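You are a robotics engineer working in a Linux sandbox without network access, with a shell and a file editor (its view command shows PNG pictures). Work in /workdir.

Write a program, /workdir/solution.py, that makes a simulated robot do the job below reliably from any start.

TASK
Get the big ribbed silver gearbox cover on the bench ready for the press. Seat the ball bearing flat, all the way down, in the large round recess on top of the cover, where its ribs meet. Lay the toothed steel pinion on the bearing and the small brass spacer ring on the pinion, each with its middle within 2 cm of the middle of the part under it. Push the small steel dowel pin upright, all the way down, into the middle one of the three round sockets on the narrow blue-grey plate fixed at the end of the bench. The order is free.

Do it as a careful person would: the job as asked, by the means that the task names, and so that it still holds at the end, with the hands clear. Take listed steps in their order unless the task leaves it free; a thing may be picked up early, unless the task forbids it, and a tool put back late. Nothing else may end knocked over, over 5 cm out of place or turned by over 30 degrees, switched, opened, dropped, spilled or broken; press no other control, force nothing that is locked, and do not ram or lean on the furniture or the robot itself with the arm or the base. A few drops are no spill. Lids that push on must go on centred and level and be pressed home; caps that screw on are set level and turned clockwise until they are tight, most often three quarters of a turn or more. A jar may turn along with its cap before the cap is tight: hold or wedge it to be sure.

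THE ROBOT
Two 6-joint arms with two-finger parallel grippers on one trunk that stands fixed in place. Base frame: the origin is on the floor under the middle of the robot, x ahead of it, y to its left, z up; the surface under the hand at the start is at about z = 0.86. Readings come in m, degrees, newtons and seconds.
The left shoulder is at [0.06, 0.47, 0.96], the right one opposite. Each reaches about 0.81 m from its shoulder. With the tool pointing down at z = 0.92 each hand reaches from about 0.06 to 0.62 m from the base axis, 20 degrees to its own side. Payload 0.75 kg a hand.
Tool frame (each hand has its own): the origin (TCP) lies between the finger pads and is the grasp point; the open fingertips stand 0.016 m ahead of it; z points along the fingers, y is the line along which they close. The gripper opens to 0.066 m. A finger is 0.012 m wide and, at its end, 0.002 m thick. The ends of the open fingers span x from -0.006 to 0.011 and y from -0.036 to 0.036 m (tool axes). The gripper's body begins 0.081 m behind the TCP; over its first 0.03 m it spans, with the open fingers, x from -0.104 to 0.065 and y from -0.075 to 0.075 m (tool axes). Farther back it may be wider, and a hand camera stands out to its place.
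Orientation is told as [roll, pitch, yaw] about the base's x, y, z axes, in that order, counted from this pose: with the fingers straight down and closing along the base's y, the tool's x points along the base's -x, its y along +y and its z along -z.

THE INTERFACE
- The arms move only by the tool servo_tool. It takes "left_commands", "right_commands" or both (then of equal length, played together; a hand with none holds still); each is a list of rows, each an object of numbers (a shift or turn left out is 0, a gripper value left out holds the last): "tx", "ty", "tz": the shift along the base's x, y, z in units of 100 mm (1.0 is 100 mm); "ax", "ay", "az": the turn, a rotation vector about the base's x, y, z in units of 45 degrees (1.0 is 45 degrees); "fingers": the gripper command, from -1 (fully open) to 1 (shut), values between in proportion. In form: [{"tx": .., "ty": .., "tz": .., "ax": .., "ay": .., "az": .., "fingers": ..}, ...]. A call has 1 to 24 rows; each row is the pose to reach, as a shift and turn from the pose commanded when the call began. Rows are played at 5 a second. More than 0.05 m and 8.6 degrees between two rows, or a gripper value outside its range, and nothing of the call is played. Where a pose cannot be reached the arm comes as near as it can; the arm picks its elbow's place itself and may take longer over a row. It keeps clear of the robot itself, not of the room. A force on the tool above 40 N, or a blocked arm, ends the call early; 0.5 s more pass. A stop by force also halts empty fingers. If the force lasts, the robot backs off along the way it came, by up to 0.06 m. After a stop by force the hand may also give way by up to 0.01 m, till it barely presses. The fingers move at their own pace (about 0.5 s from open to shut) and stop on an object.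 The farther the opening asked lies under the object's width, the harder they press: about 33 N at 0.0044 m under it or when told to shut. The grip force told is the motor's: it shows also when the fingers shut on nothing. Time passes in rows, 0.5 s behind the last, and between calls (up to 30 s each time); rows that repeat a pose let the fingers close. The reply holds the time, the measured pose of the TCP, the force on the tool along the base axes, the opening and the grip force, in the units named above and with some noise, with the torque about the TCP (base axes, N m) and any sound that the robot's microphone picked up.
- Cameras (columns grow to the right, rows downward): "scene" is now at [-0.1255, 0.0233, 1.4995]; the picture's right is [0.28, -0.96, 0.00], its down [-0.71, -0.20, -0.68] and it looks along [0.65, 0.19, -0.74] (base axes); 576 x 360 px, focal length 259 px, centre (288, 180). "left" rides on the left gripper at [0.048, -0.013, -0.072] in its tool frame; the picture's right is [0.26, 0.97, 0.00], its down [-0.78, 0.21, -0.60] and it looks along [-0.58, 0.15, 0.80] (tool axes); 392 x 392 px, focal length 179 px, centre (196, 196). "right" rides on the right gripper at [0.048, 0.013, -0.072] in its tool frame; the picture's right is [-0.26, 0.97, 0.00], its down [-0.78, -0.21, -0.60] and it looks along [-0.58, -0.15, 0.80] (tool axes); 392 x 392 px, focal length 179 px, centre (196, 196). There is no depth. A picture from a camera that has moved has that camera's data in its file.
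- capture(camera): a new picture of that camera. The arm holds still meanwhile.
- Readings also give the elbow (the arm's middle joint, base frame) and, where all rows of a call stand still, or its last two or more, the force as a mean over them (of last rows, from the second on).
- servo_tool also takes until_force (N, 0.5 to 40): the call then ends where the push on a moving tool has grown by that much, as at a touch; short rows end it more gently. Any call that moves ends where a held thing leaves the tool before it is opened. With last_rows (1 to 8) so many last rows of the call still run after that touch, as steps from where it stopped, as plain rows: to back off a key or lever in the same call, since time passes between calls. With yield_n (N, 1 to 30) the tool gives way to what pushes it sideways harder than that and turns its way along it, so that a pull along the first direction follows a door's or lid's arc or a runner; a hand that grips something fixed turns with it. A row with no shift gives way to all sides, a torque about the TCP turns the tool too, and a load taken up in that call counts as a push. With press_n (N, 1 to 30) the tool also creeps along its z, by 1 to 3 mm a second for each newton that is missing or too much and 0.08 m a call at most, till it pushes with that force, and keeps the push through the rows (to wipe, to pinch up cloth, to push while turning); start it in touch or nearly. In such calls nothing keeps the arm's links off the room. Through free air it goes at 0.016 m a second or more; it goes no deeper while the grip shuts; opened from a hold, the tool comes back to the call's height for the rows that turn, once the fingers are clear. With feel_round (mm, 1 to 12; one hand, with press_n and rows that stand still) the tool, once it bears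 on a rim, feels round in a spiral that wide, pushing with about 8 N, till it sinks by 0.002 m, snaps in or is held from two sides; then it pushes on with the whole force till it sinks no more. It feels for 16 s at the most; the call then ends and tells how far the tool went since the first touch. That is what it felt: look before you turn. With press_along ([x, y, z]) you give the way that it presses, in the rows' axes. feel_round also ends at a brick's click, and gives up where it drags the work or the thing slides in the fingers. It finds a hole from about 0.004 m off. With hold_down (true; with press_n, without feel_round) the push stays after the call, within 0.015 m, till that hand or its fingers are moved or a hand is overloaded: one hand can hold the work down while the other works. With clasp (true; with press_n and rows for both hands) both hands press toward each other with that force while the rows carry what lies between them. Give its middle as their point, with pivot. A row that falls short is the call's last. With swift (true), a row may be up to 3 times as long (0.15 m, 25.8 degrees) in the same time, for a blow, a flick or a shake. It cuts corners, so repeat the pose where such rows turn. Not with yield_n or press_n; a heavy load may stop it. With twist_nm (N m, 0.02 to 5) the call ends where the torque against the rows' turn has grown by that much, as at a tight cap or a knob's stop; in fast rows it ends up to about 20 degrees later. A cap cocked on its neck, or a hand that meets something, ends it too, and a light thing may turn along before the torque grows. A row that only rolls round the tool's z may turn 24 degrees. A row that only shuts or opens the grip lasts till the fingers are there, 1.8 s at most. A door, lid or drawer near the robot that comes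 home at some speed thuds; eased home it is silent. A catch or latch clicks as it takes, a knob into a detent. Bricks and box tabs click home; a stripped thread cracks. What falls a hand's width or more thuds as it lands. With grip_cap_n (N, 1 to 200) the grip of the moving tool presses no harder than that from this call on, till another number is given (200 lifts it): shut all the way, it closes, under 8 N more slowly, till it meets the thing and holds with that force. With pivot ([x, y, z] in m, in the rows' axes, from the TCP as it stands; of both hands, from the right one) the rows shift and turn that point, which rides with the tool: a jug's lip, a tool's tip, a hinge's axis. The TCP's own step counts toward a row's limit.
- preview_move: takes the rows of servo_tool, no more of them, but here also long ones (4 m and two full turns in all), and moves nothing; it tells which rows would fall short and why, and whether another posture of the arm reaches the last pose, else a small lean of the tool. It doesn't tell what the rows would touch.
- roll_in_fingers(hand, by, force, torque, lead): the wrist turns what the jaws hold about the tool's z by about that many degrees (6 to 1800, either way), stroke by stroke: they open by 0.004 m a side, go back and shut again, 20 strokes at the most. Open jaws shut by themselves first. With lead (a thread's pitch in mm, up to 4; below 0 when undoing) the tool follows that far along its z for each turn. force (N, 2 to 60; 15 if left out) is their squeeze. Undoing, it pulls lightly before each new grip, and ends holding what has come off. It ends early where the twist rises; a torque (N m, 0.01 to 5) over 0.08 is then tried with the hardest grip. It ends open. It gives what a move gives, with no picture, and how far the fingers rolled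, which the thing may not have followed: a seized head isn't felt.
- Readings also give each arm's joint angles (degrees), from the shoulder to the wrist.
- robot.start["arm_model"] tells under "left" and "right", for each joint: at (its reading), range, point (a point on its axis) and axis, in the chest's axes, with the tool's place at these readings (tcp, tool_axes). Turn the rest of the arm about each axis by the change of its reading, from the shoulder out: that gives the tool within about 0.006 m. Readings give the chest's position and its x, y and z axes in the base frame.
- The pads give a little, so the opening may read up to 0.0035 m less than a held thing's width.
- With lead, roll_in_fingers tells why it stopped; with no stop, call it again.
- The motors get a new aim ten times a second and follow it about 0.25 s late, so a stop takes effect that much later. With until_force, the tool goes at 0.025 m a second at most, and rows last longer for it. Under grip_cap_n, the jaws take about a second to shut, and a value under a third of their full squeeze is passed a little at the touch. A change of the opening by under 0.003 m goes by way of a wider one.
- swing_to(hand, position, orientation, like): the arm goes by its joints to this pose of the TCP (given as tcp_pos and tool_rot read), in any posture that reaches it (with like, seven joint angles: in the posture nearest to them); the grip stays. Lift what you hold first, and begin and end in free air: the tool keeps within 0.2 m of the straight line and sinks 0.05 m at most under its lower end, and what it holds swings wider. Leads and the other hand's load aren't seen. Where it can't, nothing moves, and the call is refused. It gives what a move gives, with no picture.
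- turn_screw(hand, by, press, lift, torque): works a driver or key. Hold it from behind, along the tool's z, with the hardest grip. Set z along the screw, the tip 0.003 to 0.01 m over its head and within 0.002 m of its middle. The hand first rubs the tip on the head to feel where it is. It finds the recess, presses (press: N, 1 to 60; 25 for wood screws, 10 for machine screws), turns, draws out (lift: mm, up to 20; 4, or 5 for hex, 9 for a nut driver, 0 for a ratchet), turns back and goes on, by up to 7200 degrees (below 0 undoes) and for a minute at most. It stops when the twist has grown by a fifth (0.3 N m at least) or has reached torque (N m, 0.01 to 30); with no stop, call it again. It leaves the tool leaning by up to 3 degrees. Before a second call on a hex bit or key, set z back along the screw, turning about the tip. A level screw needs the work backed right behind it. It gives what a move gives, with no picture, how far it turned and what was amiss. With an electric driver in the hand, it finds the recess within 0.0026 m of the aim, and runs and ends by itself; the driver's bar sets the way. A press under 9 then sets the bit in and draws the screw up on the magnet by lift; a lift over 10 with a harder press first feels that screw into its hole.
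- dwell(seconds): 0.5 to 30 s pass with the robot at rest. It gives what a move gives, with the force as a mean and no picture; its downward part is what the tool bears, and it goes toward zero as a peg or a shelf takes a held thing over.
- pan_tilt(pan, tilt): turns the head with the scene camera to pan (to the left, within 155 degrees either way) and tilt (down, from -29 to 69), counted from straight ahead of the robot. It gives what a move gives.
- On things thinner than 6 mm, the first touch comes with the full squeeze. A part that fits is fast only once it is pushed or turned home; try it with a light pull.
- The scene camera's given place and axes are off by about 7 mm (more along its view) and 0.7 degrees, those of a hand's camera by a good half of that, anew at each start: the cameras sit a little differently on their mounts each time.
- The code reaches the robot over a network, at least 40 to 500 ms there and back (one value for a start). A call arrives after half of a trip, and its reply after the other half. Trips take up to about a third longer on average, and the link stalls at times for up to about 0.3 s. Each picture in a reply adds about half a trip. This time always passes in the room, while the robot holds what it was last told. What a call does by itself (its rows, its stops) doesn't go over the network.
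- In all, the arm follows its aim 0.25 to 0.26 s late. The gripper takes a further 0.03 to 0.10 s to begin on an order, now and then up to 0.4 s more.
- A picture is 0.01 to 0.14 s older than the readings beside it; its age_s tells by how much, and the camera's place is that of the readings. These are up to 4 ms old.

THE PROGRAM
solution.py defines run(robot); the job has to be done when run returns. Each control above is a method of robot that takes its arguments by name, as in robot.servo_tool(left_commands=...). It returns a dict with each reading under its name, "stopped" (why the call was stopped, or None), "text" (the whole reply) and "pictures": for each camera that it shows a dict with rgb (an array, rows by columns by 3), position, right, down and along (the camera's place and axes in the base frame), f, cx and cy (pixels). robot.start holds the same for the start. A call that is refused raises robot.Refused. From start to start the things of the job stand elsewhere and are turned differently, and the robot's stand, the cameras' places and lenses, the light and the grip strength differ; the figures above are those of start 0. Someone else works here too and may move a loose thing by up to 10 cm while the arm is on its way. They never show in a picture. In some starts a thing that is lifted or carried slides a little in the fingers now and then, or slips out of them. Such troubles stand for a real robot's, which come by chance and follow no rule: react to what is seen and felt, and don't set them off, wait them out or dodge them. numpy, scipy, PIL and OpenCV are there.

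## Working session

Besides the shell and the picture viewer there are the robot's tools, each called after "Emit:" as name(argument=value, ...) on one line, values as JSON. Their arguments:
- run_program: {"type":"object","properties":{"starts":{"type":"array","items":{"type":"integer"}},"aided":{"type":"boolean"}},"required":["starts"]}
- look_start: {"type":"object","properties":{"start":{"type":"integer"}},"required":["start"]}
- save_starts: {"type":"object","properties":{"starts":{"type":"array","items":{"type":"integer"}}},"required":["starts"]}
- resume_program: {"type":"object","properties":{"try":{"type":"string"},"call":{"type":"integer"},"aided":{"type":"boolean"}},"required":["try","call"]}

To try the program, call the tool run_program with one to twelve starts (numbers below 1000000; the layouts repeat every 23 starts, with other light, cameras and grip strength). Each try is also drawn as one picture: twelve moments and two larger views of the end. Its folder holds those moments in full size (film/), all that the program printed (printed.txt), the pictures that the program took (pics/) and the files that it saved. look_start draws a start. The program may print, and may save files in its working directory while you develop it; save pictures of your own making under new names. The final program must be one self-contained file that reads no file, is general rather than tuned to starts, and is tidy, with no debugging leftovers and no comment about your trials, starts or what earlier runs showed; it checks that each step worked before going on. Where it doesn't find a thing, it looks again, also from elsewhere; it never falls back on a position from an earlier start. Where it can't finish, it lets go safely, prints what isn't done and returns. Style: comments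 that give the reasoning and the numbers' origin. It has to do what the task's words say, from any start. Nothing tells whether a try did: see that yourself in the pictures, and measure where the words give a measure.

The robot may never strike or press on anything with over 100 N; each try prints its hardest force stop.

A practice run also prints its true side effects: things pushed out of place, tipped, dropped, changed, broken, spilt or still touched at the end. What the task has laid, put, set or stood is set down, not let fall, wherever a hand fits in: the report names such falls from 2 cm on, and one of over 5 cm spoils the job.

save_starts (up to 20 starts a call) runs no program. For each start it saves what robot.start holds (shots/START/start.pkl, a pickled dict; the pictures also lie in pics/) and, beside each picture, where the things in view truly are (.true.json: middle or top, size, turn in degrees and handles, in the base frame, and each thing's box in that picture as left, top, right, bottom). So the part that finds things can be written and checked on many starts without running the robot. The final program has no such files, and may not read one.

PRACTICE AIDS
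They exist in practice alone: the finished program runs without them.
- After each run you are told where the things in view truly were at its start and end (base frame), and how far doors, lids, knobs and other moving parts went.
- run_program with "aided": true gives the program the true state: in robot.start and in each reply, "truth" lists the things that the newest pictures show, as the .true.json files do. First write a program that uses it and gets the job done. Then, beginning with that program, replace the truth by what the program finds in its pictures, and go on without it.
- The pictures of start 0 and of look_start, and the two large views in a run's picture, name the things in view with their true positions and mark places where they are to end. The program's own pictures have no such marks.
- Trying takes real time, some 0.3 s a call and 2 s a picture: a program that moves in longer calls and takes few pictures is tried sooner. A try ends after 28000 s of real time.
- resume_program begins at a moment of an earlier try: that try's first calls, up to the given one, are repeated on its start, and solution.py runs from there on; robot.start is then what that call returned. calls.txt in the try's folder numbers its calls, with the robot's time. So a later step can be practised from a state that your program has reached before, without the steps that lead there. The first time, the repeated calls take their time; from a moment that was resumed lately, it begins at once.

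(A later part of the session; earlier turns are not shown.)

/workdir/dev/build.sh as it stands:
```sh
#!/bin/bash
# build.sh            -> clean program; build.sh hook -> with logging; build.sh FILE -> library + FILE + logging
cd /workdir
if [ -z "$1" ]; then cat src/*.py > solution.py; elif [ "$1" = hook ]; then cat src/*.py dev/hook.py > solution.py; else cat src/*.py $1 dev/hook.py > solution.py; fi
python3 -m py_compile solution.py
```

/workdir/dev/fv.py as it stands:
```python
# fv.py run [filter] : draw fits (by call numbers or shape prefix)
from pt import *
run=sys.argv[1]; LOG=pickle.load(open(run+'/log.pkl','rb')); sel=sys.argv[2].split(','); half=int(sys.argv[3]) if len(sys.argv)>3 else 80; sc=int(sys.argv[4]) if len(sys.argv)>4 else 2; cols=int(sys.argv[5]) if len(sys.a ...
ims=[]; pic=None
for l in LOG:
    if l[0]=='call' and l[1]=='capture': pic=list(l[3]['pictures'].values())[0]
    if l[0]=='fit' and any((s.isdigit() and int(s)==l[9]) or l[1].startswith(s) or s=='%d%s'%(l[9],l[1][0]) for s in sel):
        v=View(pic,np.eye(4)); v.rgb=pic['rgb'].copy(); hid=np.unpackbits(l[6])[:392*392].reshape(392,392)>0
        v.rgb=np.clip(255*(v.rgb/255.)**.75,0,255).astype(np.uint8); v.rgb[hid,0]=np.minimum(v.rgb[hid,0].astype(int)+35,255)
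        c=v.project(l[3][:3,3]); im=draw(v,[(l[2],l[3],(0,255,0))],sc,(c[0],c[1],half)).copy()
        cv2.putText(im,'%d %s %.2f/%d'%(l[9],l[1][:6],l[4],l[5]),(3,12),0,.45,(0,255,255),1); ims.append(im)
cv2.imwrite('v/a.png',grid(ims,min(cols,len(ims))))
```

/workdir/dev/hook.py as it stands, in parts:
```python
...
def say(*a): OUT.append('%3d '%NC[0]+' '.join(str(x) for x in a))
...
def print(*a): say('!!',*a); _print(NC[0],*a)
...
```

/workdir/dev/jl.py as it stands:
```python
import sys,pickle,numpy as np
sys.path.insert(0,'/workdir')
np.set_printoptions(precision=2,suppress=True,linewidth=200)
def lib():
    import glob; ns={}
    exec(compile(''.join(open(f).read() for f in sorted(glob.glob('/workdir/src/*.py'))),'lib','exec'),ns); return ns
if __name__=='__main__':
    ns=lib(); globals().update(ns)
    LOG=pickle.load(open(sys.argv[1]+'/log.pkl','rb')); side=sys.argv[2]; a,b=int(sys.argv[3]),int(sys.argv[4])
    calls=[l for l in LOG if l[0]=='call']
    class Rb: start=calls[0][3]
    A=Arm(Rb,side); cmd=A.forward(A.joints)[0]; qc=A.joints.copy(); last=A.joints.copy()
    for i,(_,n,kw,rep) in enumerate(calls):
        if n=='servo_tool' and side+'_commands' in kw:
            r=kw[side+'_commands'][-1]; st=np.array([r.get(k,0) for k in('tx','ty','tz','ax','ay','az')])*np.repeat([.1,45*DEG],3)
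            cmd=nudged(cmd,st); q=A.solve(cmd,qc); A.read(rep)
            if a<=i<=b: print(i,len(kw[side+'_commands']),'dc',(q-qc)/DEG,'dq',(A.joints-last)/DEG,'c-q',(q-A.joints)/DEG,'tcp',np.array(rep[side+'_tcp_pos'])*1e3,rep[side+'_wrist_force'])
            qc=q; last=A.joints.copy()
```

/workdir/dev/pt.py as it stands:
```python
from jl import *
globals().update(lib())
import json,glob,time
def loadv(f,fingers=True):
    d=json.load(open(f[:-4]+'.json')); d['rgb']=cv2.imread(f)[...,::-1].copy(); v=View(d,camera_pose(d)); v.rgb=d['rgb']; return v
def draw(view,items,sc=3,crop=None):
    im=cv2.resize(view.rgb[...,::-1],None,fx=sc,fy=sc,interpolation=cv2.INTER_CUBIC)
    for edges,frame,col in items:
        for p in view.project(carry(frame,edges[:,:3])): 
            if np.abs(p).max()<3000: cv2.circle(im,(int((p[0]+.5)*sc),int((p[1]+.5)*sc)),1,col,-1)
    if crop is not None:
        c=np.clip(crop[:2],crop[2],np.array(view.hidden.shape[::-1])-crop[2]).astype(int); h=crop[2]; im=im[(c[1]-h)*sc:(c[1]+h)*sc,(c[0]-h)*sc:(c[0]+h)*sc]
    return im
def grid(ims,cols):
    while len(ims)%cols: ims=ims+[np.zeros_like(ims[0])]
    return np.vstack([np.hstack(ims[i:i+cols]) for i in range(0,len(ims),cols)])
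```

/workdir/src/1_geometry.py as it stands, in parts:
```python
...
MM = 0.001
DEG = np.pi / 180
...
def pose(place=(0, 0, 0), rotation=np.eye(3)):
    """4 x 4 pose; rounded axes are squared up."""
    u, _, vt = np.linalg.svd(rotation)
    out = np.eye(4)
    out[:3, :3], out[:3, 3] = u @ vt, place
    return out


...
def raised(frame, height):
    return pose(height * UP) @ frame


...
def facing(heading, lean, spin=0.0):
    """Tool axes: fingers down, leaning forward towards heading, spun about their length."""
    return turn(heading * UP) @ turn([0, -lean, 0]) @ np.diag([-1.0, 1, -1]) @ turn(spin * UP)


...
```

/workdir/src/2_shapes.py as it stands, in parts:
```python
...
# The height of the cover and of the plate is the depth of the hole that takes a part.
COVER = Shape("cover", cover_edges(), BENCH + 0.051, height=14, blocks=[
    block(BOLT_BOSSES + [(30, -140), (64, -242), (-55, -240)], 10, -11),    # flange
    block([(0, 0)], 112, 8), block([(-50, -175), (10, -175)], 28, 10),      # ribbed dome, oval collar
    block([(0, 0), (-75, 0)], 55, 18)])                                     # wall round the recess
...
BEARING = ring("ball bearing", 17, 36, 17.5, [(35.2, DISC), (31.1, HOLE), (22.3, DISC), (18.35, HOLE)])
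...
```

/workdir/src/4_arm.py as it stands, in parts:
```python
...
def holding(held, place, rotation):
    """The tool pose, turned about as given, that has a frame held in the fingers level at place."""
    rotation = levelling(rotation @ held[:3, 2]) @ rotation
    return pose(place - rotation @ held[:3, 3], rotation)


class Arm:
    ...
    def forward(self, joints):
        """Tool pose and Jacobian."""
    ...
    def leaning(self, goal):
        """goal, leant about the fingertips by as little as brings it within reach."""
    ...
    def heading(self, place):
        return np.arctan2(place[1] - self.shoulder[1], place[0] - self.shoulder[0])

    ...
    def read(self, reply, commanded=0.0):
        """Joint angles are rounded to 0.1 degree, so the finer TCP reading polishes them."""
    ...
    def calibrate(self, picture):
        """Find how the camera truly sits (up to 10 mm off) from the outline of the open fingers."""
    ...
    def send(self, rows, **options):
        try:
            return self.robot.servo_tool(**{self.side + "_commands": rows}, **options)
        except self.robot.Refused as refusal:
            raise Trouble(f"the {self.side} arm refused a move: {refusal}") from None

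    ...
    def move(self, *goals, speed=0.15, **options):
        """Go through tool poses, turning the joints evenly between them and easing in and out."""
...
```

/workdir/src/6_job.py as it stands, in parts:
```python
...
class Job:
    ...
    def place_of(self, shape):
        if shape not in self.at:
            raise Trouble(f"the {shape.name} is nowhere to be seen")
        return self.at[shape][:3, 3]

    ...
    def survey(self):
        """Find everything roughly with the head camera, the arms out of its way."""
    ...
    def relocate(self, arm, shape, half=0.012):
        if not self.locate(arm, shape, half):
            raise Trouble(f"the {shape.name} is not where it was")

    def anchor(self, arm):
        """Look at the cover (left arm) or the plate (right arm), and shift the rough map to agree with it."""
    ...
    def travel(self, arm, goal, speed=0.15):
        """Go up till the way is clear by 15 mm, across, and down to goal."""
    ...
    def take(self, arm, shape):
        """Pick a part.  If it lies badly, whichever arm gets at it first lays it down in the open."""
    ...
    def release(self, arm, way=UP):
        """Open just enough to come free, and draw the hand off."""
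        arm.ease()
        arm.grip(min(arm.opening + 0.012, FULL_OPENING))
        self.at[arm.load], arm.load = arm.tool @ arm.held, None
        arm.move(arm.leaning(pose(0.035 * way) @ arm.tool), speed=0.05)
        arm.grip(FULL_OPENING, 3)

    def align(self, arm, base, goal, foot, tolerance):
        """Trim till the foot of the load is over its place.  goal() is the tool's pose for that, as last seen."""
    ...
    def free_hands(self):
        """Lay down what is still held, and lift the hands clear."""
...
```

```bash
cd /workdir; sed -n 12,62p runs/022_start0/trace.txt | cut -c1-200; echo; sed -n 3,60p runs/022_start3/trace.txt | cut -c1-200
```

```text
 21    trim 4 left [ 0.2  0.9  0.1  0.2 -0.1 -0.1]
 22    grip w 20.5 tip [326.4  58.4 867.7]
 24    fit ball bearing 0.76/167 [345.5  73.7 892.2] 0.5 d [-1.5 -0.6 -0.3 -0.2 -0.2  0. ] T[0.363, 0.076, 0.9]/1
 27    fit ball bearing 0.80/175 [551.1 216.  938.3] 0.4 d [-1.  -1.3 -0.3 -0.3 -0.3  0. ] T[0.568, 0.221, 0.945]/1
 27    fit cover 0.76/186 [552.9 215.  913.5] 0.2 d [-0.7 -1.3  2.5 -0.2 -0.2  0.4] T[0.57, 0.22, 0.911]/None
 27      rel [-1.7  0.9 24.8] [ 0.6 -0.2] w 20.5 F [3.9, -2.8, -5.2]
 34    trim 7 left [ 0.4  0.3 -0.5  0.1 -0.6 -0.5]
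 35    fit ball bearing 0.78/170 [552.5 214.3 932.8] 0.5 d [-1.  -1.3 -0.3 -0.4 -0.4  0. ] T[0.569, 0.22, 0.942]/1
 35    fit cover 0.76/182 [553.1 214.8 911.8] 0.1 d [-0.  -0.2  0.8 -0.1  0.1 -0. ] T[0.57, 0.22, 0.911]/None
 35      rel [-0.6 -0.5 21. ] [0.4 0.1] w 20.5 F [6.0, -3.9, -0.9]
 36    sink 17.0 -> 10.5 [-10.2, 5.9, 4.9]
 37    fit ball bearing 0.80/176 [552.3 215.4 922.8] 1.6 d [-1.2 -1.3 -0.2 -0.4 -0.1  0. ] T[0.569, 0.22, 0.932]/1
 37    fit cover 0.75/166 [553.9 215.3 911. ] 0.2 d [ 0.5  0.5  0.  -0.1  0.2  0.1] T[0.57, 0.22, 0.911]/None
 37      rel [-1.5  0.1 11.8] [ 1.4 -0.6] w 20.5 F [-10.2, 5.9, 4.9]
 42    fit ball bearing 0.67/225 [554.  215.1 917.8] 9.0 d [-0.4 -0.2  6.6 -1.4  8.7 -0. ] T[0.57, 0.22, 0.927]/11
 42    fit cover 0.87/326 [554.3 215.  911.1] 0.1 d [-0.1 -0.4  0.1  0.  -0.1  0. ] T[0.57, 0.22, 0.911]/None
 42 PLACED ball bearing no T[0.57, 0.22, 0.927]/11
 43    grip w 0.0 tip [544.2 192.1 970.5]
 45    trim 1 left [-0.6  1.3 -1.7  0.5  0.2  0.5]
 49    fit ball bearing 0.68/226 [553.2 214.5 917.1] 10.6 d [-0.9 -0.5  6.2 -3.  10.2  0. ] T[0.57, 0.22, 0.927]/11
 49    fit cover 0.91/366 [553.7 215.2 911.2] 0.1 d [-0.3  0.2  0.2  0.1 -0.   0. ] T[0.57, 0.22, 0.911]/None
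 49 PLACED ball bearing no T[0.57, 0.22, 0.927]/11
 50    grip w 0.0 tip [540.6 212.5 979.8]
 52    trim 1 left [-1.1  0.1 -0.5 -0.3  0.1 -0.4]
 56    fit ball bearing 0.69/230 [553.3 214.7 917.1] 10.6 d [-0.4 -0.5  6.1 -2.9 10.3  0. ] T[0.57, 0.22, 0.927]/11
 56    fit cover 0.91/369 [554.  215.2 911. ] 0.0 d [ 0.4  0.  -0.  -0.  -0.  -0. ] T[0.57, 0.22, 0.911]/None
 56 PLACED ball bearing no T[0.57, 0.22, 0.927]/11
 57    grip w 0.0 tip [541.  204.4 977.2]
 59    trim 1 left [-0.2  0.4 -0.7  0.   0.3 -0.1]
 63    fit ball bearing 0.66/221 [553.  215.4 918.3] 8.9 d [-1.   0.1  7.3 -0.9  8.9 -0. ] T[0.57, 0.22, 0.927]/11
 63    fit cover 0.92/370 [553.7 214.9 910.9] 0.1 d [-0.3 -0.3 -0.1  0.  -0.1  0. ] T[0.57, 0.22, 0.911]/None
 63 PLACED ball bearing no T[0.57, 0.22, 0.927]/11
 64    grip w 0.0 tip [541.3 203.5 980.2]
 66    trim 1 left [ 0.4 -0.3  0.   0.2  0.5 -0.1]
 70    fit ball bearing 0.70/233 [553.1 214.5 917.3] 10.6 d [-0.5 -0.4  6.4 -2.8 10.3 -0. ] T[0.57, 0.22, 0.927]/11
 70    fit cover 0.91/362 [553.7 214.9 911.2] 0.0 d [ 0.1  0.   0.2 -0.  -0.  -0. ] T[0.57, 0.22, 0.911]/None
 70 PLACED ball bearing no T[0.57, 0.22, 0.927]/11
 71    grip w 0.0 tip [541.1 211.8 976.9]
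 75    trim 3 left [-0.9  0.3 -0.2 -0.  -0.  -0.4]
 78 !! the ball bearing is not seen in its place
 87 survey cover [560. 209.] socket [ 611. -159.] ball b [553. 215.] pinion [334. 342.] spacer [262. -54.] dowel  [432. -68.]
 89    fit cover 0.86/628 [553.6 214.1 911.5] 0.1 d [-6.1  5.2  0.5  0.  -0.1 -0.1] T[0.57, 0.22, 0.911]/None
 89 anchor left [ 0.  -0.1  0.3  1.6  3.6  1.3] sd [1.6 1.1 1.8 0.4 0.7 1.1]
 90    fit ball bearing 0.80/267 [552.4 212.9 916.8] 11.6 d [-0.9 -0.9  5.7 -3.6 11.   0. ] T[0.57, 0.22, 0.927]/11
 90    fit cover 0.94/541 [553.2 213.8 911.1] 0.0 d [-0.1 -0.   0.1  0.  -0.  -0. ] T[0.57, 0.22, 0.911]/None
 90 PLACED ball bearing no T[0.57, 0.22, 0.927]/11
 92    fit cover 0.83/477 [553.  214.3 910.5] 0.1 d [-0.1  0.6 -0.5  0.  -0.   0.1] T[0.57, 0.22, 0.911]/None
 92    fit ball bearing 0.28/94 [578.  205.  859.4] 0.0 d [25.7 -7.8 -0.6  0.   0.  -2.9] T[0.57, 0.22, 0.927]/11
 92 !! the ball bearing is not where the head camera showed it
101 survey cover [561. 208.] socket [ 611. -160.] ball b [552. 213.] pinion [334. 342.] spacer [262. -54.] dowel  [434. -68.]
103    fit cover 0.87/647 [553.1 213.6 911.1] 0.0 d [-7.8  5.3  0.1 -0.   0.  -0.1] T[0.57, 0.22, 0.911]/None

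  4 survey cover [564. 276.] socket [618. -92.] ball b [322. 266.] pinion [344. 410.] spacer [352. 140.] dowel  [438.  -2.]
  6    fit cover 0.95/758 [570.7 269.3 910.3] 1.5 d [ 6.7 -6.7 -0.7 -1.4 -0.4  3.2] T[0.57, 0.27, 0.911]/None
  6 anchor left [ 0.  -0.3  0.2 -1.1  1.  -0.1] sd [1.5 1.3 2.  0.4 0.8 2. ]
  8    fit ball bearing 0.87/290 [322.9 263.9 857.8] 0.3 d [-2.1 -3.6 -2.2 -0.2  0.3 -3.9] T[0.327, 0.259, 0.868]/0
  8 grasp ball bearing 0 room 56
 12    fit ball bearing 0.82/227 [327.6 262.3 858.5] 0.2 d [ 1.5  0.5 -1.5  0.   0.2  0.2] T[0.327, 0.259, 0.868]/0
 14    trim 2 left [-0.   0.2  0.4 -0.6 -0.3 -0.7]
 16    fit ball bearing 0.77/182 [329.8 260.5 859.9] 0.2 d [ 0.5 -0.2 -0.1 -0.2  0.1  0.1] T[0.327, 0.259, 0.868]/0
 17    trim 1 left [-1.3  0.7  0.1  0.2  0.5 -0. ]
 18    grip w 20.6 tip [314.7 239.1 867.9]
 20    fit ball bearing 0.78/168 [329.8 259.7 896.9] 0.5 d [-0.5 -0.5  0.2  0.1 -0.2  0. ] T[0.327, 0.258, 0.905]/0
 23    fit ball bearing 0.86/184 [566.7 277.3 939.3] 0.3 d [-0.5 -0.7  0.3  0.1 -0.   0. ] T[0.565, 0.274, 0.948]/0
 23    fit cover 0.75/190 [571.  273.6 912.2] 0.3 d [ 3.9 -3.9  1.2 -0.3  0.1 -1.5] T[0.57, 0.27, 0.911]/None
 23      rel [-4.3  3.6 27.1] [ 0.3 -0.2] w 20.5 F [1.6, -1.1, -5.6]
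 26    trim 3 left [-0.1 -0.1  0.8 -0.1  0.2  1.3]
 27    fit ball bearing 0.82/177 [571.3 273.8 930.5] 0.1 d [-0.6 -0.6  0.3  0.1  0.1  0. ] T[0.569, 0.27, 0.939]/0
 27    fit cover 0.78/202 [571.8 273.6 911.5] 0.2 d [-0.2 -0.1  0.5 -0.1  0.2 -0.1] T[0.57, 0.27, 0.911]/None
 27      rel [-0.5  0.2 19. ] [-0.1 -0.1] w 20.5 F [5.7, -4.3, 0.0]
 28    sink 15.0 -> 7.3 [-1.6, 1.2, 7.3]
 29    fit ball bearing 0.86/185 [571.7 273.1 923.1] 0.7 d [-0.9 -0.7  0.4 -0.   0.4  0. ] T[0.569, 0.27, 0.932]/0
 29    fit cover 0.81/198 [572.7 273.4 911.1] 0.1 d [ 0.4 -0.2  0.1 -0.1  0.1  0. ] T[0.57, 0.27, 0.911]/None
 29      rel [-1.1 -0.3 11.9] [ 0.6 -0.1] w 20.5 F [-1.6, 1.2, 7.3]
 34    fit ball bearing 0.83/276 [572.4 273.7 917.2] 7.2 d [-0.6  0.2  6.1 -3.9  6.   0. ] T[0.57, 0.27, 0.927]/8
 34    fit cover 0.90/358 [572.8 273.8 911.3] 0.0 d [-0.3  0.4  0.3 -0.  -0.   0.1] T[0.57, 0.27, 0.911]/None
 34 PLACED ball bearing no T[0.57, 0.27, 0.927]/8
 35    grip w 0.0 tip [566.8 247.5 970.8]
 37    trim 1 left [-1.1  0.4 -0.5  0.2  0.4 -0.1]
 41    fit ball bearing 0.75/251 [573.6 274.3 909.9] 0.3 d [ 1.   0.4 -1.2  0.1  0.2  0. ] T[0.57, 0.27, 0.92]/0
 41    fit cover 0.91/385 [572.6 273.9 911. ] 0.0 d [-0.  0.  0. -0. -0.  0.] T[0.57, 0.27, 0.911]/None
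 41 PLACED ball bearing [ 1.   0.4 -1.1] 0.3 T[0.57, 0.27, 0.92]/0
 43    fit cover 0.94/599 [572.  275.5 910.8] 0.4 d [-0.6  1.6 -0.2  0.3 -0.2  0.2] T[0.57, 0.27, 0.911]/None
 43 anchor left [ 0.   0.7 -1.3 -1.   1.4 -2.4] sd [1.6 0.6 1.  0.4 0.4 1.1]
 44    fit ball bearing 0.78/261 [572.4 274.1 908.1] 1.5 d [ 1.6  0.4 -2.7  0.8 -1.1 -0. ] T[0.57, 0.27, 0.92]/0
 44    fit cover 0.94/595 [570.9 273.7 910.9] 0.1 d [ 0.   0.  -0.1  0.1 -0.1  0. ] T[0.57, 0.27, 0.911]/None
 44 PLACED ball bearing no T[0.57, 0.27, 0.92]/0
 46    fit cover 0.86/689 [570.7 273.2 911.2] 0.1 d [ 0.1 -0.2  0.2  0.  -0.1 -0. ] T[0.57, 0.27, 0.911]/None
 46 anchor left [ 0.   0.7 -1.3 -0.9  1.4 -2.5] sd [1.6 0.7 1.  0.3 0.4 1.1]
 47    fit ball bearing 0.79/263 [572.1 273.2 908.2] 1.6 d [ 1.6  0.2 -2.8  0.6 -1.4 -0. ] T[0.57, 0.27, 0.92]/0
 47    fit cover 0.94/595 [570.4 273.1 911. ] 0.0 d [-0.1  0.  -0.   0.  -0.   0. ] T[0.57, 0.27, 0.911]/None
 47 PLACED ball bearing no T[0.57, 0.27, 0.92]/0
 49    fit cover 0.83/474 [570.9 272.6 910.5] 0.2 d [ 0.6 -0.4 -0.5 -0.1  0.1  0. ] T[0.57, 0.27, 0.911]/None
 49    fit ball bearing 0.25/84 [593.4 264.9 860.5] 0.0 d [21.4 -8.2  0.5 -0.  -0.  -0. ] T[0.57, 0.27, 0.92]/0
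 49 !! the ball bearing is not where the head camera showed it
 58 survey cover [564. 276.] socket [618. -92.] pinion [344. 410.] spacer [352. 140.] dowel  [438.  -2.] ball b [572. 273.]
 60    fit cover 0.87/696 [570.6 273.3 911.3] 0.1 d [ 6.6 -2.7  0.3  0.  -0.1  0.6] T[0.57, 0.27, 0.911]/None
 60 anchor left [ 0.   0.6 -1.3 -0.9  1.4 -2.7] sd [1.6 0.7 1.  0.3 0.4 1. ]
 61    fit ball bearing 0.80/267 [571.9 273.4 908.4] 1.4 d [ 1.5  0.1 -2.7  1.  -0.9 -0. ] T[0.57, 0.27, 0.92]/0
 61    fit cover 0.96/611 [570.4 273.1 911. ] 0.0 d [ 0.  -0.1  0.   0.  -0.  -0. ] T[0.57, 0.27, 0.911]/None
 61 PLACED ball bearing no T[0.57, 0.27, 0.92]/0
 63    fit cover 0.83/476 [571.  272.5 910.7] 0.1 d [ 0.6 -0.6 -0.3 -0.   0.1  0.1] T[0.57, 0.27, 0.911]/None
 63    fit ball bearing 0.22/72 [593.7 269.5 859.5] 0.0 d [21.9 -3.8 -0.5  0.   0.  -3.9] T[0.57, 0.27, 0.92]/0
 63 !! the ball bearing is not where the head camera showed it
 72 survey cover [564. 276.] socket [618. -92.] pinion [344. 410.] spacer [350. 140.] dowel  [436.  -2.] ball b [572. 273.]
 74    fit cover 0.87/688 [570.6 272.7 911.2] 0.1 d [ 6.6 -3.3  0.2  0.  -0.1  0.5] T[0.57, 0.27, 0.911]/None
 74 anchor left [ 0.   0.6 -1.3 -0.8  1.4 -2.8] sd [1.6 0.7 1.  0.3 0.5 1. ]
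 75    fit ball bearing 0.75/252 [572.2 273.  907.9] 1.6 d [ 1.8  0.3 -3.1  0.9 -1.3  0. ] T[0.57, 0.27, 0.92]/0
 75    fit cover 0.95/596 [570.3 272.7 911. ] 0.0 d [-0.   0.1 -0.   0.  -0.  -0. ] T[0.57, 0.27, 0.911]/None
 75 PLACED ball bearing no T[0.57, 0.27, 0.92]/0
```

```bash
cd /workdir; python3 dev/jl.py runs/022_start0 left 44 55 | cut -c1-210; python3 dev/fv.py runs/022_start3 34b,41b,44b 70 4 3; cp v/a.png v/b.png;  python3 dev/fv.py runs/022_start0 42b,49b,90b 70 4 3; python3 - <<'E'
import cv2,numpy as np
cv2.imwrite('/workdir/v/a.png',np.vstack([cv2.imread('/workdir/v/b.png'),cv2.imread('/workdir/v/a.png')]))
E
```

```text
44 8 dc [-1.65 -5.14 13.34  1.19 -9.67 -3.58] dq [-1.76 -4.91 13.68  1.31 -9.91 -3.9 ] c-q [ 0.45 -0.91 -0.52 -1.24 -0.24  1.24] tcp [541.9 212.9 963.9] [-3.8, 3.1, -5.9]
45 6 dc [ 0.    0.    0.    0.39 -0.37 -0.41] dq [ 0.04 -0.02 -0.05  0.58 -0.65 -0.6 ] c-q [ 0.42 -0.89 -0.47 -1.44  0.05  1.43] tcp [542.8 210.2 965.3] [8.6, -5.8, 1.4]
46 20 dc [-0.51  3.25  2.07 -0.27 -3.41  0.05] dq [-0.34  0.1   1.16 -0.18 -3.53  0.1 ] c-q [ 0.25  2.26  0.44 -1.52  0.16  1.38] tcp [550.  210.4 961.9] [2.5, -2.4, 22.0]
47 10 dc [ 0.17 -4.43 -6.62  0.08  6.87 -0.  ] dq [-0.05 -1.39 -5.48 -0.21  6.81  0.3 ] c-q [ 0.47 -0.78 -0.69 -1.23  0.23  1.08] tcp [ 551.   211.5 1001.5] [4.1, -1.0, 0.9]
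48 3 dc [0. 0. 0. 0. 0. 0.] dq [ 0.01 -0.01 -0.02 -0.1  -0.01 -0.  ] c-q [ 0.46 -0.77 -0.68 -1.13  0.24  1.08] tcp [ 551.2  211.6 1001.8] [-2.9, 1.8, -2.0]
50 5 dc [0. 0. 0. 0. 0. 0.] dq [-0.    0.01 -0.08 -0.1   0.02 -0.  ] c-q [ 0.46 -0.78 -0.6  -1.03  0.22  1.08] tcp [ 551.5  211.8 1002.2] [-2.0, 1.7, -2.0]
51 8 dc [ 1.1   2.09  2.76 -0.23 -2.17  0.34] dq [ 1.28  1.89  2.62 -0.3  -1.68  0.7 ] c-q [ 0.28 -0.57 -0.46 -0.95 -0.27  0.72] tcp [542.2 203.7 969. ] [-8.2, 3.3, -3.6]
52 6 dc [-0.    0.68  0.03 -0.27 -0.47  0.39] dq [-0.04  0.69 -0.02 -0.28 -0.71  0.3 ] c-q [ 0.32 -0.59 -0.41 -0.93 -0.03  0.81] tcp [544.9 203.4 963.5] [8.5, -5.0, 2.2]
53 19 dc [-0.96  2.77  2.5   0.98 -3.76 -1.71] dq [-0.69 -0.4   1.7   1.3  -4.   -1.7 ] c-q [ 0.05  2.58  0.39 -1.25  0.21  0.81] tcp [550.9 203.4 962. ] [2.8, -2.5, 23.2]
54 10 dc [ 0.27 -4.45 -6.49  0.27  6.71  0.05] dq [-0.2  -0.86 -5.91  0.2   6.98 -0.3 ] c-q [ 0.53 -1.01 -0.19 -1.18 -0.06  1.15] tcp [553.1 204.  999.2] [11.4, -6.3, 2.9]
55 3 dc [0. 0. 0. 0. 0. 0.] dq [ 0.   -0.01  0.01  0.    0.11 -0.1 ] c-q [ 0.53 -0.99 -0.2  -1.18 -0.17  1.25] tcp [552.7 204.2 999.1] [2.8, -1.1, -1.8]
```

View /workdir/v/a.png

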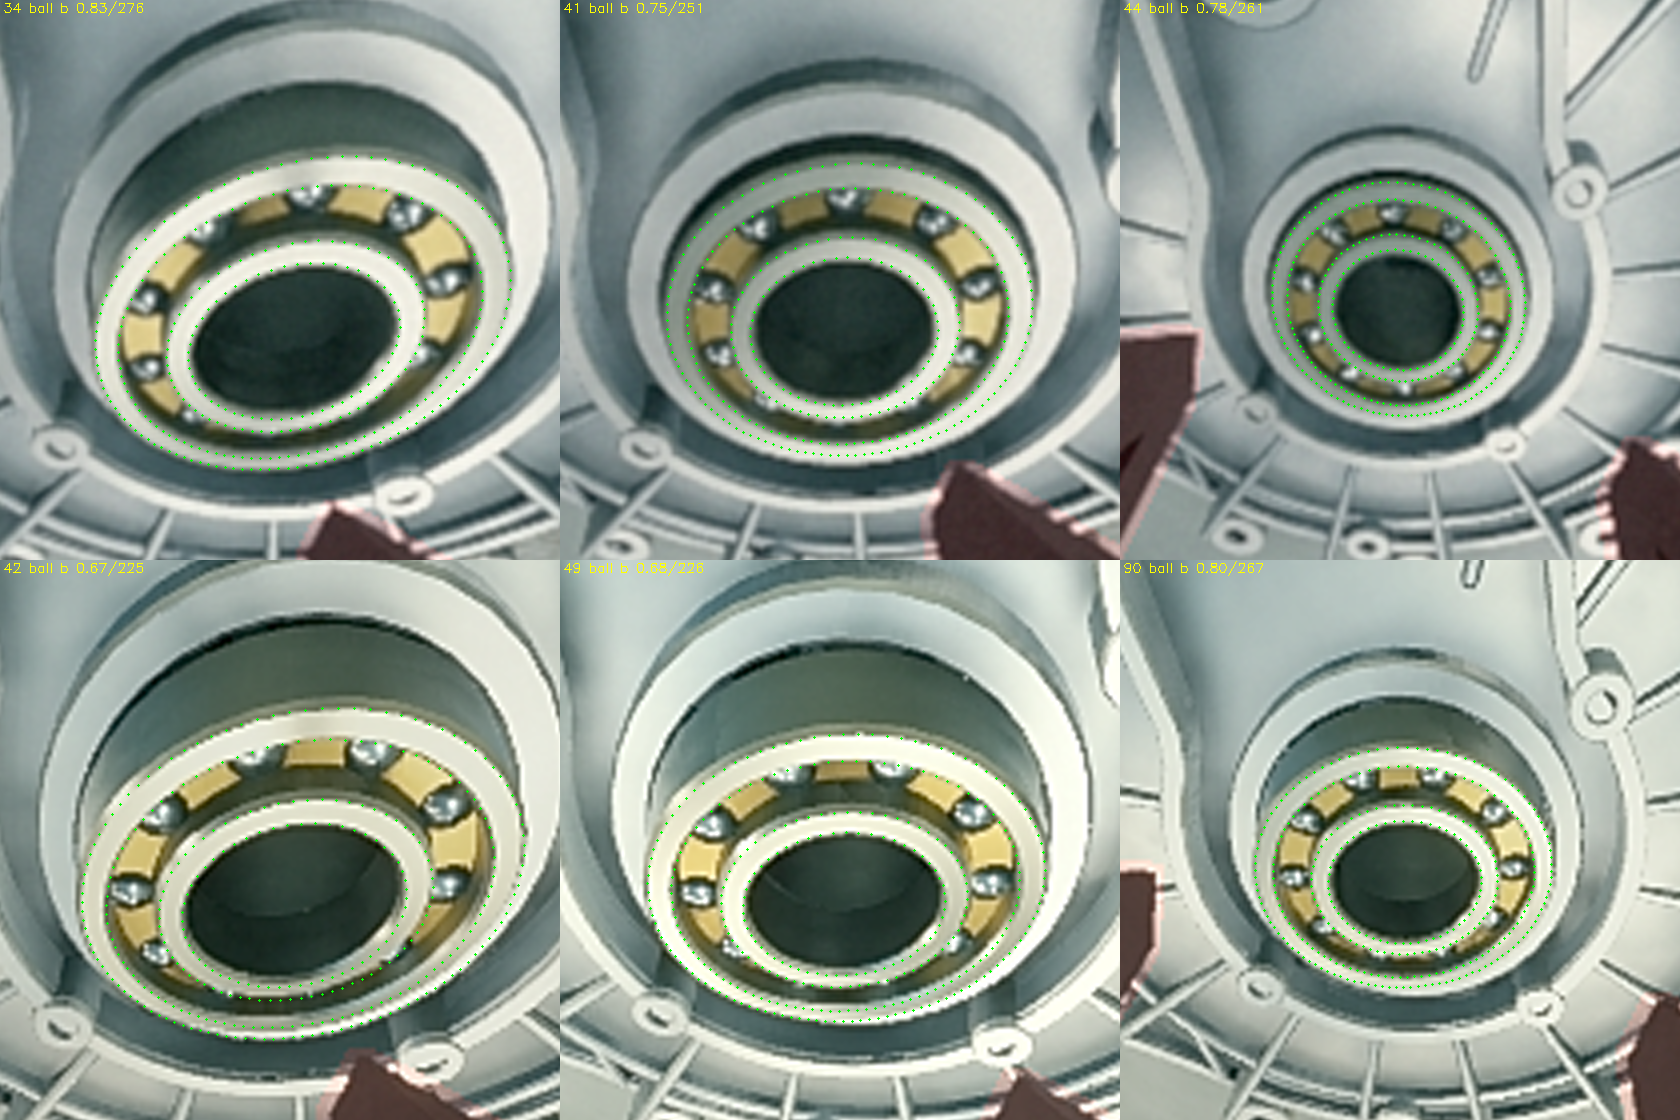

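```bash
cd /workdir
sed -i 's/BENCH + 0.051, height=14/BENCH + 0.051, height=12.2/' src/2_shapes.py
cat > dev/b1.py <<'E'

def run(robot):
    j=Job(robot); arm=j.left
    for a in j.arms: a.calibrate(robot.start["pictures"][a.side])
    for k in range(3):
        try:
            j.free_hands(); j.survey(); j.anchor(arm); j.take(arm,BEARING); break
        except Trouble as t: print(t)
    nominal = facing(arm.heading(j.place_of(COVER)), 20 * DEG)
    def over(rise,d=(0,0)): return holding(arm.held, j.place_of(COVER) + np.r_[np.array(d)*MM,COVER.height + rise], nominal)
    j.travel(arm, arm.leaning(over(0.018)), speed=0.12)
    for d in [(0,0),(1.5,0),(0,1.5),(-1.5,0),(0,-1.5),(1,1),(-2,-2)]:
        j.align(arm, COVER, lambda: over(0.004,d), pose(), 1.2*MM)
        t=LAST['t']
        rep=arm.send([{'tx':0}]*3,press_n=8,feel_round=3,press_along=[0,0,-1])
        arm.read(rep); arm.slack=np.zeros(6); arm.command=arm.forward(arm.joints)[0]
        say('FEEL',d,'%.1f s'%(rep['t']-t),rep['stopped'],[l for l in rep['text'].split('\n') if ':' not in l[:22]])
        j.relocate(arm,COVER)
        arm.move(raised(arm.tool,0.012),speed=0.03)
E
dev/build.sh dev/b1.py; grep -n "feel" dev/*.py | head
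```

```text
dev/b1.py:15:        rep=arm.send([{'tx':0}]*3,press_n=8,feel_round=3,press_along=[0,0,-1])
dev/p3.py:30:        r=arm.send([{}]*3,press_n=10,feel_round=5,press_along=[0,0,-1]); arm.read(r); say('FEEL',r['stopped'],'|',[l for l in r['text'].split('\n') if not l.startswith(('left','right','chest','head','t:'))],r['t'])
```

Emit:
run_program(starts=[0,3], aided=true)

```text
start 0: the program ran to its end; ended at 103 s after 37 calls; force stops 0; side effects: bearing is still touched; picture: runs/023_start0/film.png
truly, at the start (base frame, m): ball bearing middle [0.365, 0.076, 0.868], turned -93.0 degrees; cover bearing seat top [0.57, 0.22, 0.911], turned -44.0 degrees; steel pinion middle [0.34, 0.35, 0.871], turned 103.0 degrees; twelve millimetre brass spacer middle [0.277, -0.049, 0.866], turned 42.0 degrees; dowel pin middle [0.445, -0.06, 0.866], turned -90.0 degrees; middle dowel socket top [0.63, -0.15, 0.868], turned -90.0 degrees; gearbox cover middle [0.575, 0.171, 0.895], turned -90.0 degrees; upper bench drawer middle [0.439, 0.147, 0.713], slid to 0.0 (shut 0.0, open 0.38); sponge middle [0.45, 0.55, 0.876]
truly, at the end (base frame, m): ball bearing middle [0.571, 0.22, 0.927], turned -62.0 degrees; cover bearing seat top [0.572, 0.22, 0.911], turned -44.0 degrees; steel pinion middle [0.34, 0.35, 0.871], turned 103.0 degrees; twelve millimetre brass spacer middle [0.277, -0.049, 0.866], turned 42.0 degrees; dowel pin middle [0.445, -0.06, 0.866], turned -90.0 degrees; middle dowel socket top [0.63, -0.15, 0.868], turned -90.0 degrees; gearbox cover middle [0.576, 0.171, 0.895], turned -90.0 degrees; upper bench drawer middle [0.439, 0.147, 0.713], slid to 0.0 (shut 0.0, open 0.38); sponge middle [0.45, 0.55, 0.876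]; lower bench drawer middle [0.439, 0.147, 0.556], slid to 0.0 (shut 0.0, open 0.38); gauge plunger middle [0.75, 0.58, 1.006], slid to -0.0 (shut 0.0, open 0.035)
truly, parts that move: upper bench drawer slides from 0 (shut) to 380 (open) mm: 0 at the start, 0 to 0 on the way, 0 at the end; gauge plunger slides from 0 (shut) to 35 (open) mm: -0 at the start, -0 to -0 on the way, -0 at the end; lower bench drawer slides from 0 (shut) to 380 (open) mm: 0 at the start, 0 to 0 on the way, 0 at the end
^^^^^^^^^^
  File "solution.py", line 868, in relocate
    if not self.locate(arm, shape, half):
           ~~~~~~~~~~~^^^^^^^^^^^^^^^^^^
  File "solution.py", line 1260, in new
    r=old(self,*a,**k)
  File "solution.py", line 847, in locate
    view = view or self.look(arm)
                   ~~~~~~~~~^^^^^
  File "solution.py", line 840, in look
    self.measure_load(arm, view)
    ~~~~~~~~~~~~~~~~~^^^^^^^^^^^
  File "solution.py", line 833, in measure_load
    raise Trouble(f"the {arm.load.name} is no longer held as it was")
<run_path>.Trouble: the ball bearing is no longer held as it was

calls 37 t 103 cpu 12

start 3: the program ran to its end; ended at 271 s after 94 calls; force stops 0; side effects: bearing is still touched; picture: runs/023_start3/film.png
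truly, at the start (base frame, m): ball bearing middle [0.327, 0.259, 0.868], turned 85.0 degrees; cover bearing seat top [0.57, 0.27, 0.911], turned -44.0 degrees; steel pinion middle [0.349, 0.402, 0.871], turned -180.0 degrees; twelve millimetre brass spacer middle [0.359, 0.133, 0.866], turned 136.0 degrees; dowel pin middle [0.445, -0.01, 0.866], turned -90.0 degrees; middle dowel socket top [0.63, -0.1, 0.868], turned -90.0 degrees; gearbox cover middle [0.575, 0.221, 0.895], turned -90.0 degrees; upper bench drawer middle [0.439, 0.197, 0.713], slid to 0.0 (shut 0.0, open 0.38)
truly, at the end (base frame, m): ball bearing middle [0.556, 0.271, 0.932], turned 101.0 degrees; cover bearing seat top [0.557, 0.271, 0.911], turned -41.0 degrees; steel pinion middle [0.349, 0.402, 0.871], turned -180.0 degrees; twelve millimetre brass spacer middle [0.359, 0.133, 0.866], turned 136.0 degrees; dowel pin middle [0.445, -0.01, 0.866], turned -90.0 degrees; middle dowel socket top [0.63, -0.1, 0.868], turned -90.0 degrees; gearbox cover middle [0.564, 0.223, 0.895], turned -87.0 degrees; upper bench drawer middle [0.439, 0.197, 0.713], slid to 0.0 (shut 0.0, open 0.38); sponge middle [0.45, 0.6, 0.876]; lower bench drawer middle [0.439, 0.197, 0.556], slid to 0.0 (shut 0.0, open 0.38); gauge plunger middle [0.75, 0.63, 1.006], slid to -0.0 (shut 0.0, open 0.035)
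truly, parts that move: upper bench drawer slides from 0 (shut) to 380 (open) mm: 0 at the start, 0 to 0 on the way, 0 at the end; gauge plunger slides from 0 (shut) to 35 (open) mm: -0 at the start, -0 to -0 on the way, -0 at the end; lower bench drawer slides from 0 (shut) to 380 (open) mm: 0 at the start, 0 to 0 on the way, 0 at the end
calls 94 t 271 cpu 14
```

```bash
cd /workdir; grep -A3 -B1 FEEL runs/023_start0/trace.txt | cut -c1-420; grep -A3 -B1 FEEL runs/023_start3/trace.txt | cut -c1-420
```

```text
 27   [stop] stopped in row 3 (left hand): it sank and bears again, or is held from two sides; the commanded pose is now the measured one
 27 FEEL (0, 0) 18.1 s stopped in row 3 (left hand): it sank and bears again, or is held from two sides; the commanded pose is now the measured one ["left joints allow a turn about the tool's z of: [170.0, -170.0]", 'the left tool went since the first touch: [-0.0016, 0.0001, -0.0029]', 'stopped in row 3 (left hand): it sank and bears again, or is held from two sides; the commanded pose is now the measured one']
 28    fit ball bearing 0.69/151 [556.1 214.7 919.6] 11.9 d [  0.9  -2.8   0.9  -3.5 -10.4  -0.2] T[0.571, 0.22, 0.928]/12
 28    fit cover 0.79/162 [555.1 215.4 911.2] 0.0 d [ 1.4 -0.   0.2 -0.   0.  -0.1] T[0.572, 0.22, 0.911]/None
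 28      rel [ 0.9 -0.7  8.4] [-11.5   2.9] w 20.2 F [-18.5, 10.5, -6.1]
--
 36   [stop] stopped in row 3 (left hand): it sank and bears again, or is held from two sides; the commanded pose is now the measured one
 36 FEEL (1.5, 0) 16.2 s stopped in row 3 (left hand): it sank and bears again, or is held from two sides; the commanded pose is now the measured one ["left joints allow a turn about the tool's z of: [170.0, -170.0]", 'the left tool went since the first touch: [-0.0031, 0.0005, -0.0062]', 'stopped in row 3 (left hand): it sank and bears again, or is held from two sides; the commanded pose is now the measured one']
 37    fit ball bearing 0.35/80 [555.1 215.7 913.3] 4.5 d [  0.7  -2.5  -4.5  -2.8 -11.8  -0.9] T[0.571, 0.22, 0.927]/10
 37 Traceback (most recent call last):
  File "solution.py", line 1279, in run
 27   [stop] stopped in row 3 (left hand): it sank and bears again, or is held from two sides; the commanded pose is now the measured one
 27 FEEL (0, 0) 14.9 s stopped in row 3 (left hand): it sank and bears again, or is held from two sides; the commanded pose is now the measured one ["left joints allow a turn about the tool's z of: [180.0, -170.0]", 'the left tool went since the first touch: [-0.0027, 0.0018, -0.004]', 'stopped in row 3 (left hand): it sank and bears again, or is held from two sides; the commanded pose is now the measured one']
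 28    fit ball bearing 0.72/155 [574.  273.  919.6] 11.2 d [ 0.8 -2.2  1.2 -3.6 -6.4 -0.1] T[0.569, 0.27, 0.929]/12
 28    fit cover 0.83/188 [572.8 273.4 911.1] 0.2 d [-0.1 -0.1  0.1 -0.1  0.2 -0.1] T[0.57, 0.27, 0.911]/None
 28      rel [ 1.2 -0.5  8.5] [-10.    4.9] w 20.0 F [-10.8, 4.9, -7.3]
--
 37   [stop] stopped in row 3 (left hand): it sank and bears again, or is held from two sides; the commanded pose is now the measured one
 37 FEEL (1.5, 0) 16.5 s stopped in row 3 (left hand): it sank and bears again, or is held from two sides; the commanded pose is now the measured one ["left joints allow a turn about the tool's z of: [170.0, -170.0]", 'the left tool went since the first touch: [-0.003, 0.0022, -0.0047]', 'stopped in row 3 (left hand): it sank and bears again, or is held from two sides; the commanded pose is now the measured one']
 38    fit ball bearing 0.82/177 [573.2 273.5 917.7] 2.6 d [ 1.  -2.3  1.3 -3.5 -7.   0.1] T[0.57, 0.271, 0.927]/3
 38    fit cover 0.86/223 [572.5 273.3 910.9] 0.1 d [ 0.5 -0.2 -0.1  0.   0.1 -0.1] T[0.57, 0.27, 0.911]/None
 38      rel [0.6 0.2 6.8] [-2.1  1.7] w 19.8 F [9.7, -5.0, 7.4]
--
 44      rel [-0.5  1.8 14.5] [0.2 0.9] w 20.0 F [17.2, -7.4, 0.5]
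 45 FEEL (0, 1.5) 18.4 s None ["left joints allow a turn about the tool's z of: [180.0, -170.0]", 'the left tool went since the first touch: [-0.0019, -0.0009, -0.0046]']
 46    fit ball bearing 0.82/173 [570.  275.2 920.3] 7.5 d [-0.6 -1.1  3.8  3.5 -0.2 -0.3] T[0.567, 0.271, 0.93]/7
 46    fit cover 0.81/205 [570.8 272.9 910.6] 0.1 d [-1.5 -0.5 -0.4  0.   0.1  0.5] T[0.568, 0.27, 0.911]/None
 46      rel [-0.9  2.4  9.6] [ 3.7 -6.5] w 20.5 F [8.9, -4.1, 9.3]
--
 55   [stop] stopped in row 3 (left hand): it sank and bears again, or is held from two sides; the commanded pose is now the measured one
 55 FEEL (-1.5, 0) 15.7 s stopped in row 3 (left hand): it sank and bears again, or is held from two sides; the commanded pose is now the measured one ["left joints allow a turn about the tool's z of: [180.0, -170.0]", 'the left tool went since the first touch: [-0.0019, 0.0014, -0.0033]', 'stopped in row 3 (left hand): it sank and bears again, or is held from two sides; the commanded pose is now the measured one']
 56    fit ball bearing 0.87/187 [570.  272.3 919.7] 2.4 d [-0.6 -1.5  2.5 -0.3 -1.6  0. ] T[0.566, 0.27, 0.929]/3
 56    fit cover 0.78/185 [569.5 272.5 911.2] 0.1 d [-1.2  0.1  0.2 -0.1  0.1  0.2] T[0.566, 0.27, 0.911]/None
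 56      rel [ 0.4 -0.2  8.6] [-1.8  1.5] w 20.2 F [10.3, -4.2, 7.5]
--
 61      rel [-1.  -1.5 15. ] [-1.4  0.9] w 20.2 F [6.0, -2.7, -1.9]
 62 FEEL (0, -1.5) 18.9 s None ["left joints allow a turn about the tool's z of: [170.0, -170.0]", 'the left tool went since the first touch: [-0.0009, 0.0027, -0.004]']
 63    fit ball bearing 0.85/184 [568.7 273.4 919. ] 3.1 d [-1.6 -1.2  2.5 -0.6  0.3 -0. ] T[0.564, 0.271, 0.929]/3
 63    fit cover 0.84/199 [568.6 273.1 910.8] 0.1 d [-0.8  0.2 -0.2 -0.   0.1  0.4] T[0.565, 0.27, 0.911]/None
 63      rel [0.1 0.3 8.2] [-2.2  2.2] w 20.2 F [8.7, -4.5, 13.4]
--
 72      rel [ 1.6  1.4 14.9] [-1.1  0.9] w 20.2 F [-1.2, 1.2, -4.5]
 73 FEEL (1, 1) 18.6 s None ["left joints allow a turn about the tool's z of: [180.0, -170.0]", 'the left tool went since the first touch: [0.0015, 0.0009, -0.005]']
 74    fit ball bearing 0.66/135 [573.1 277.  921.4] 11.6 d [ 0.2 -0.9  6.9  3.6 -8.4  0.1] T[0.567, 0.273, 0.931]/12
 74    fit cover 0.83/188 [566.1 274.8 910.5] 0.1 d [ 0.2  0.3 -0.5 -0.   0.   0.1] T[0.562, 0.272, 0.911]/None
 74      rel [ 6.9  2.2 10.9] [-10.9  -3.8] w 20.6 F [6.9, -11.9, 15.8]
--
 91      rel [-2.3 -2.6 15.1] [-4.1  3. ] w 19.7 F [5.4, -1.7, -0.2]
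 92 FEEL (-2, -2) 18.2 s None ["left joints allow a turn about the tool's z of: [180.0, -170.0]", 'the left tool went since the first touch: [0.0036, -0.0001, -0.0028]']
 93    fit ball bearing 0.79/171 [564.9 272.2 920.8] 3.4 d [ 0.6 -1.9  4.2 -3.9 -7.1  0.3] T[0.561, 0.27, 0.93]/4
 93    fit cover 0.80/198 [564.8 273.1 910.9] 0.0 d [ 1.2 -2.3 -0.1 -0.   0.  -0.1] T[0.562, 0.27, 0.911]/None
 93      rel [ 0.  -0.9  9.9] [-1.1  3.3] w 20.0 F [23.0, -5.7, 10.6]
```

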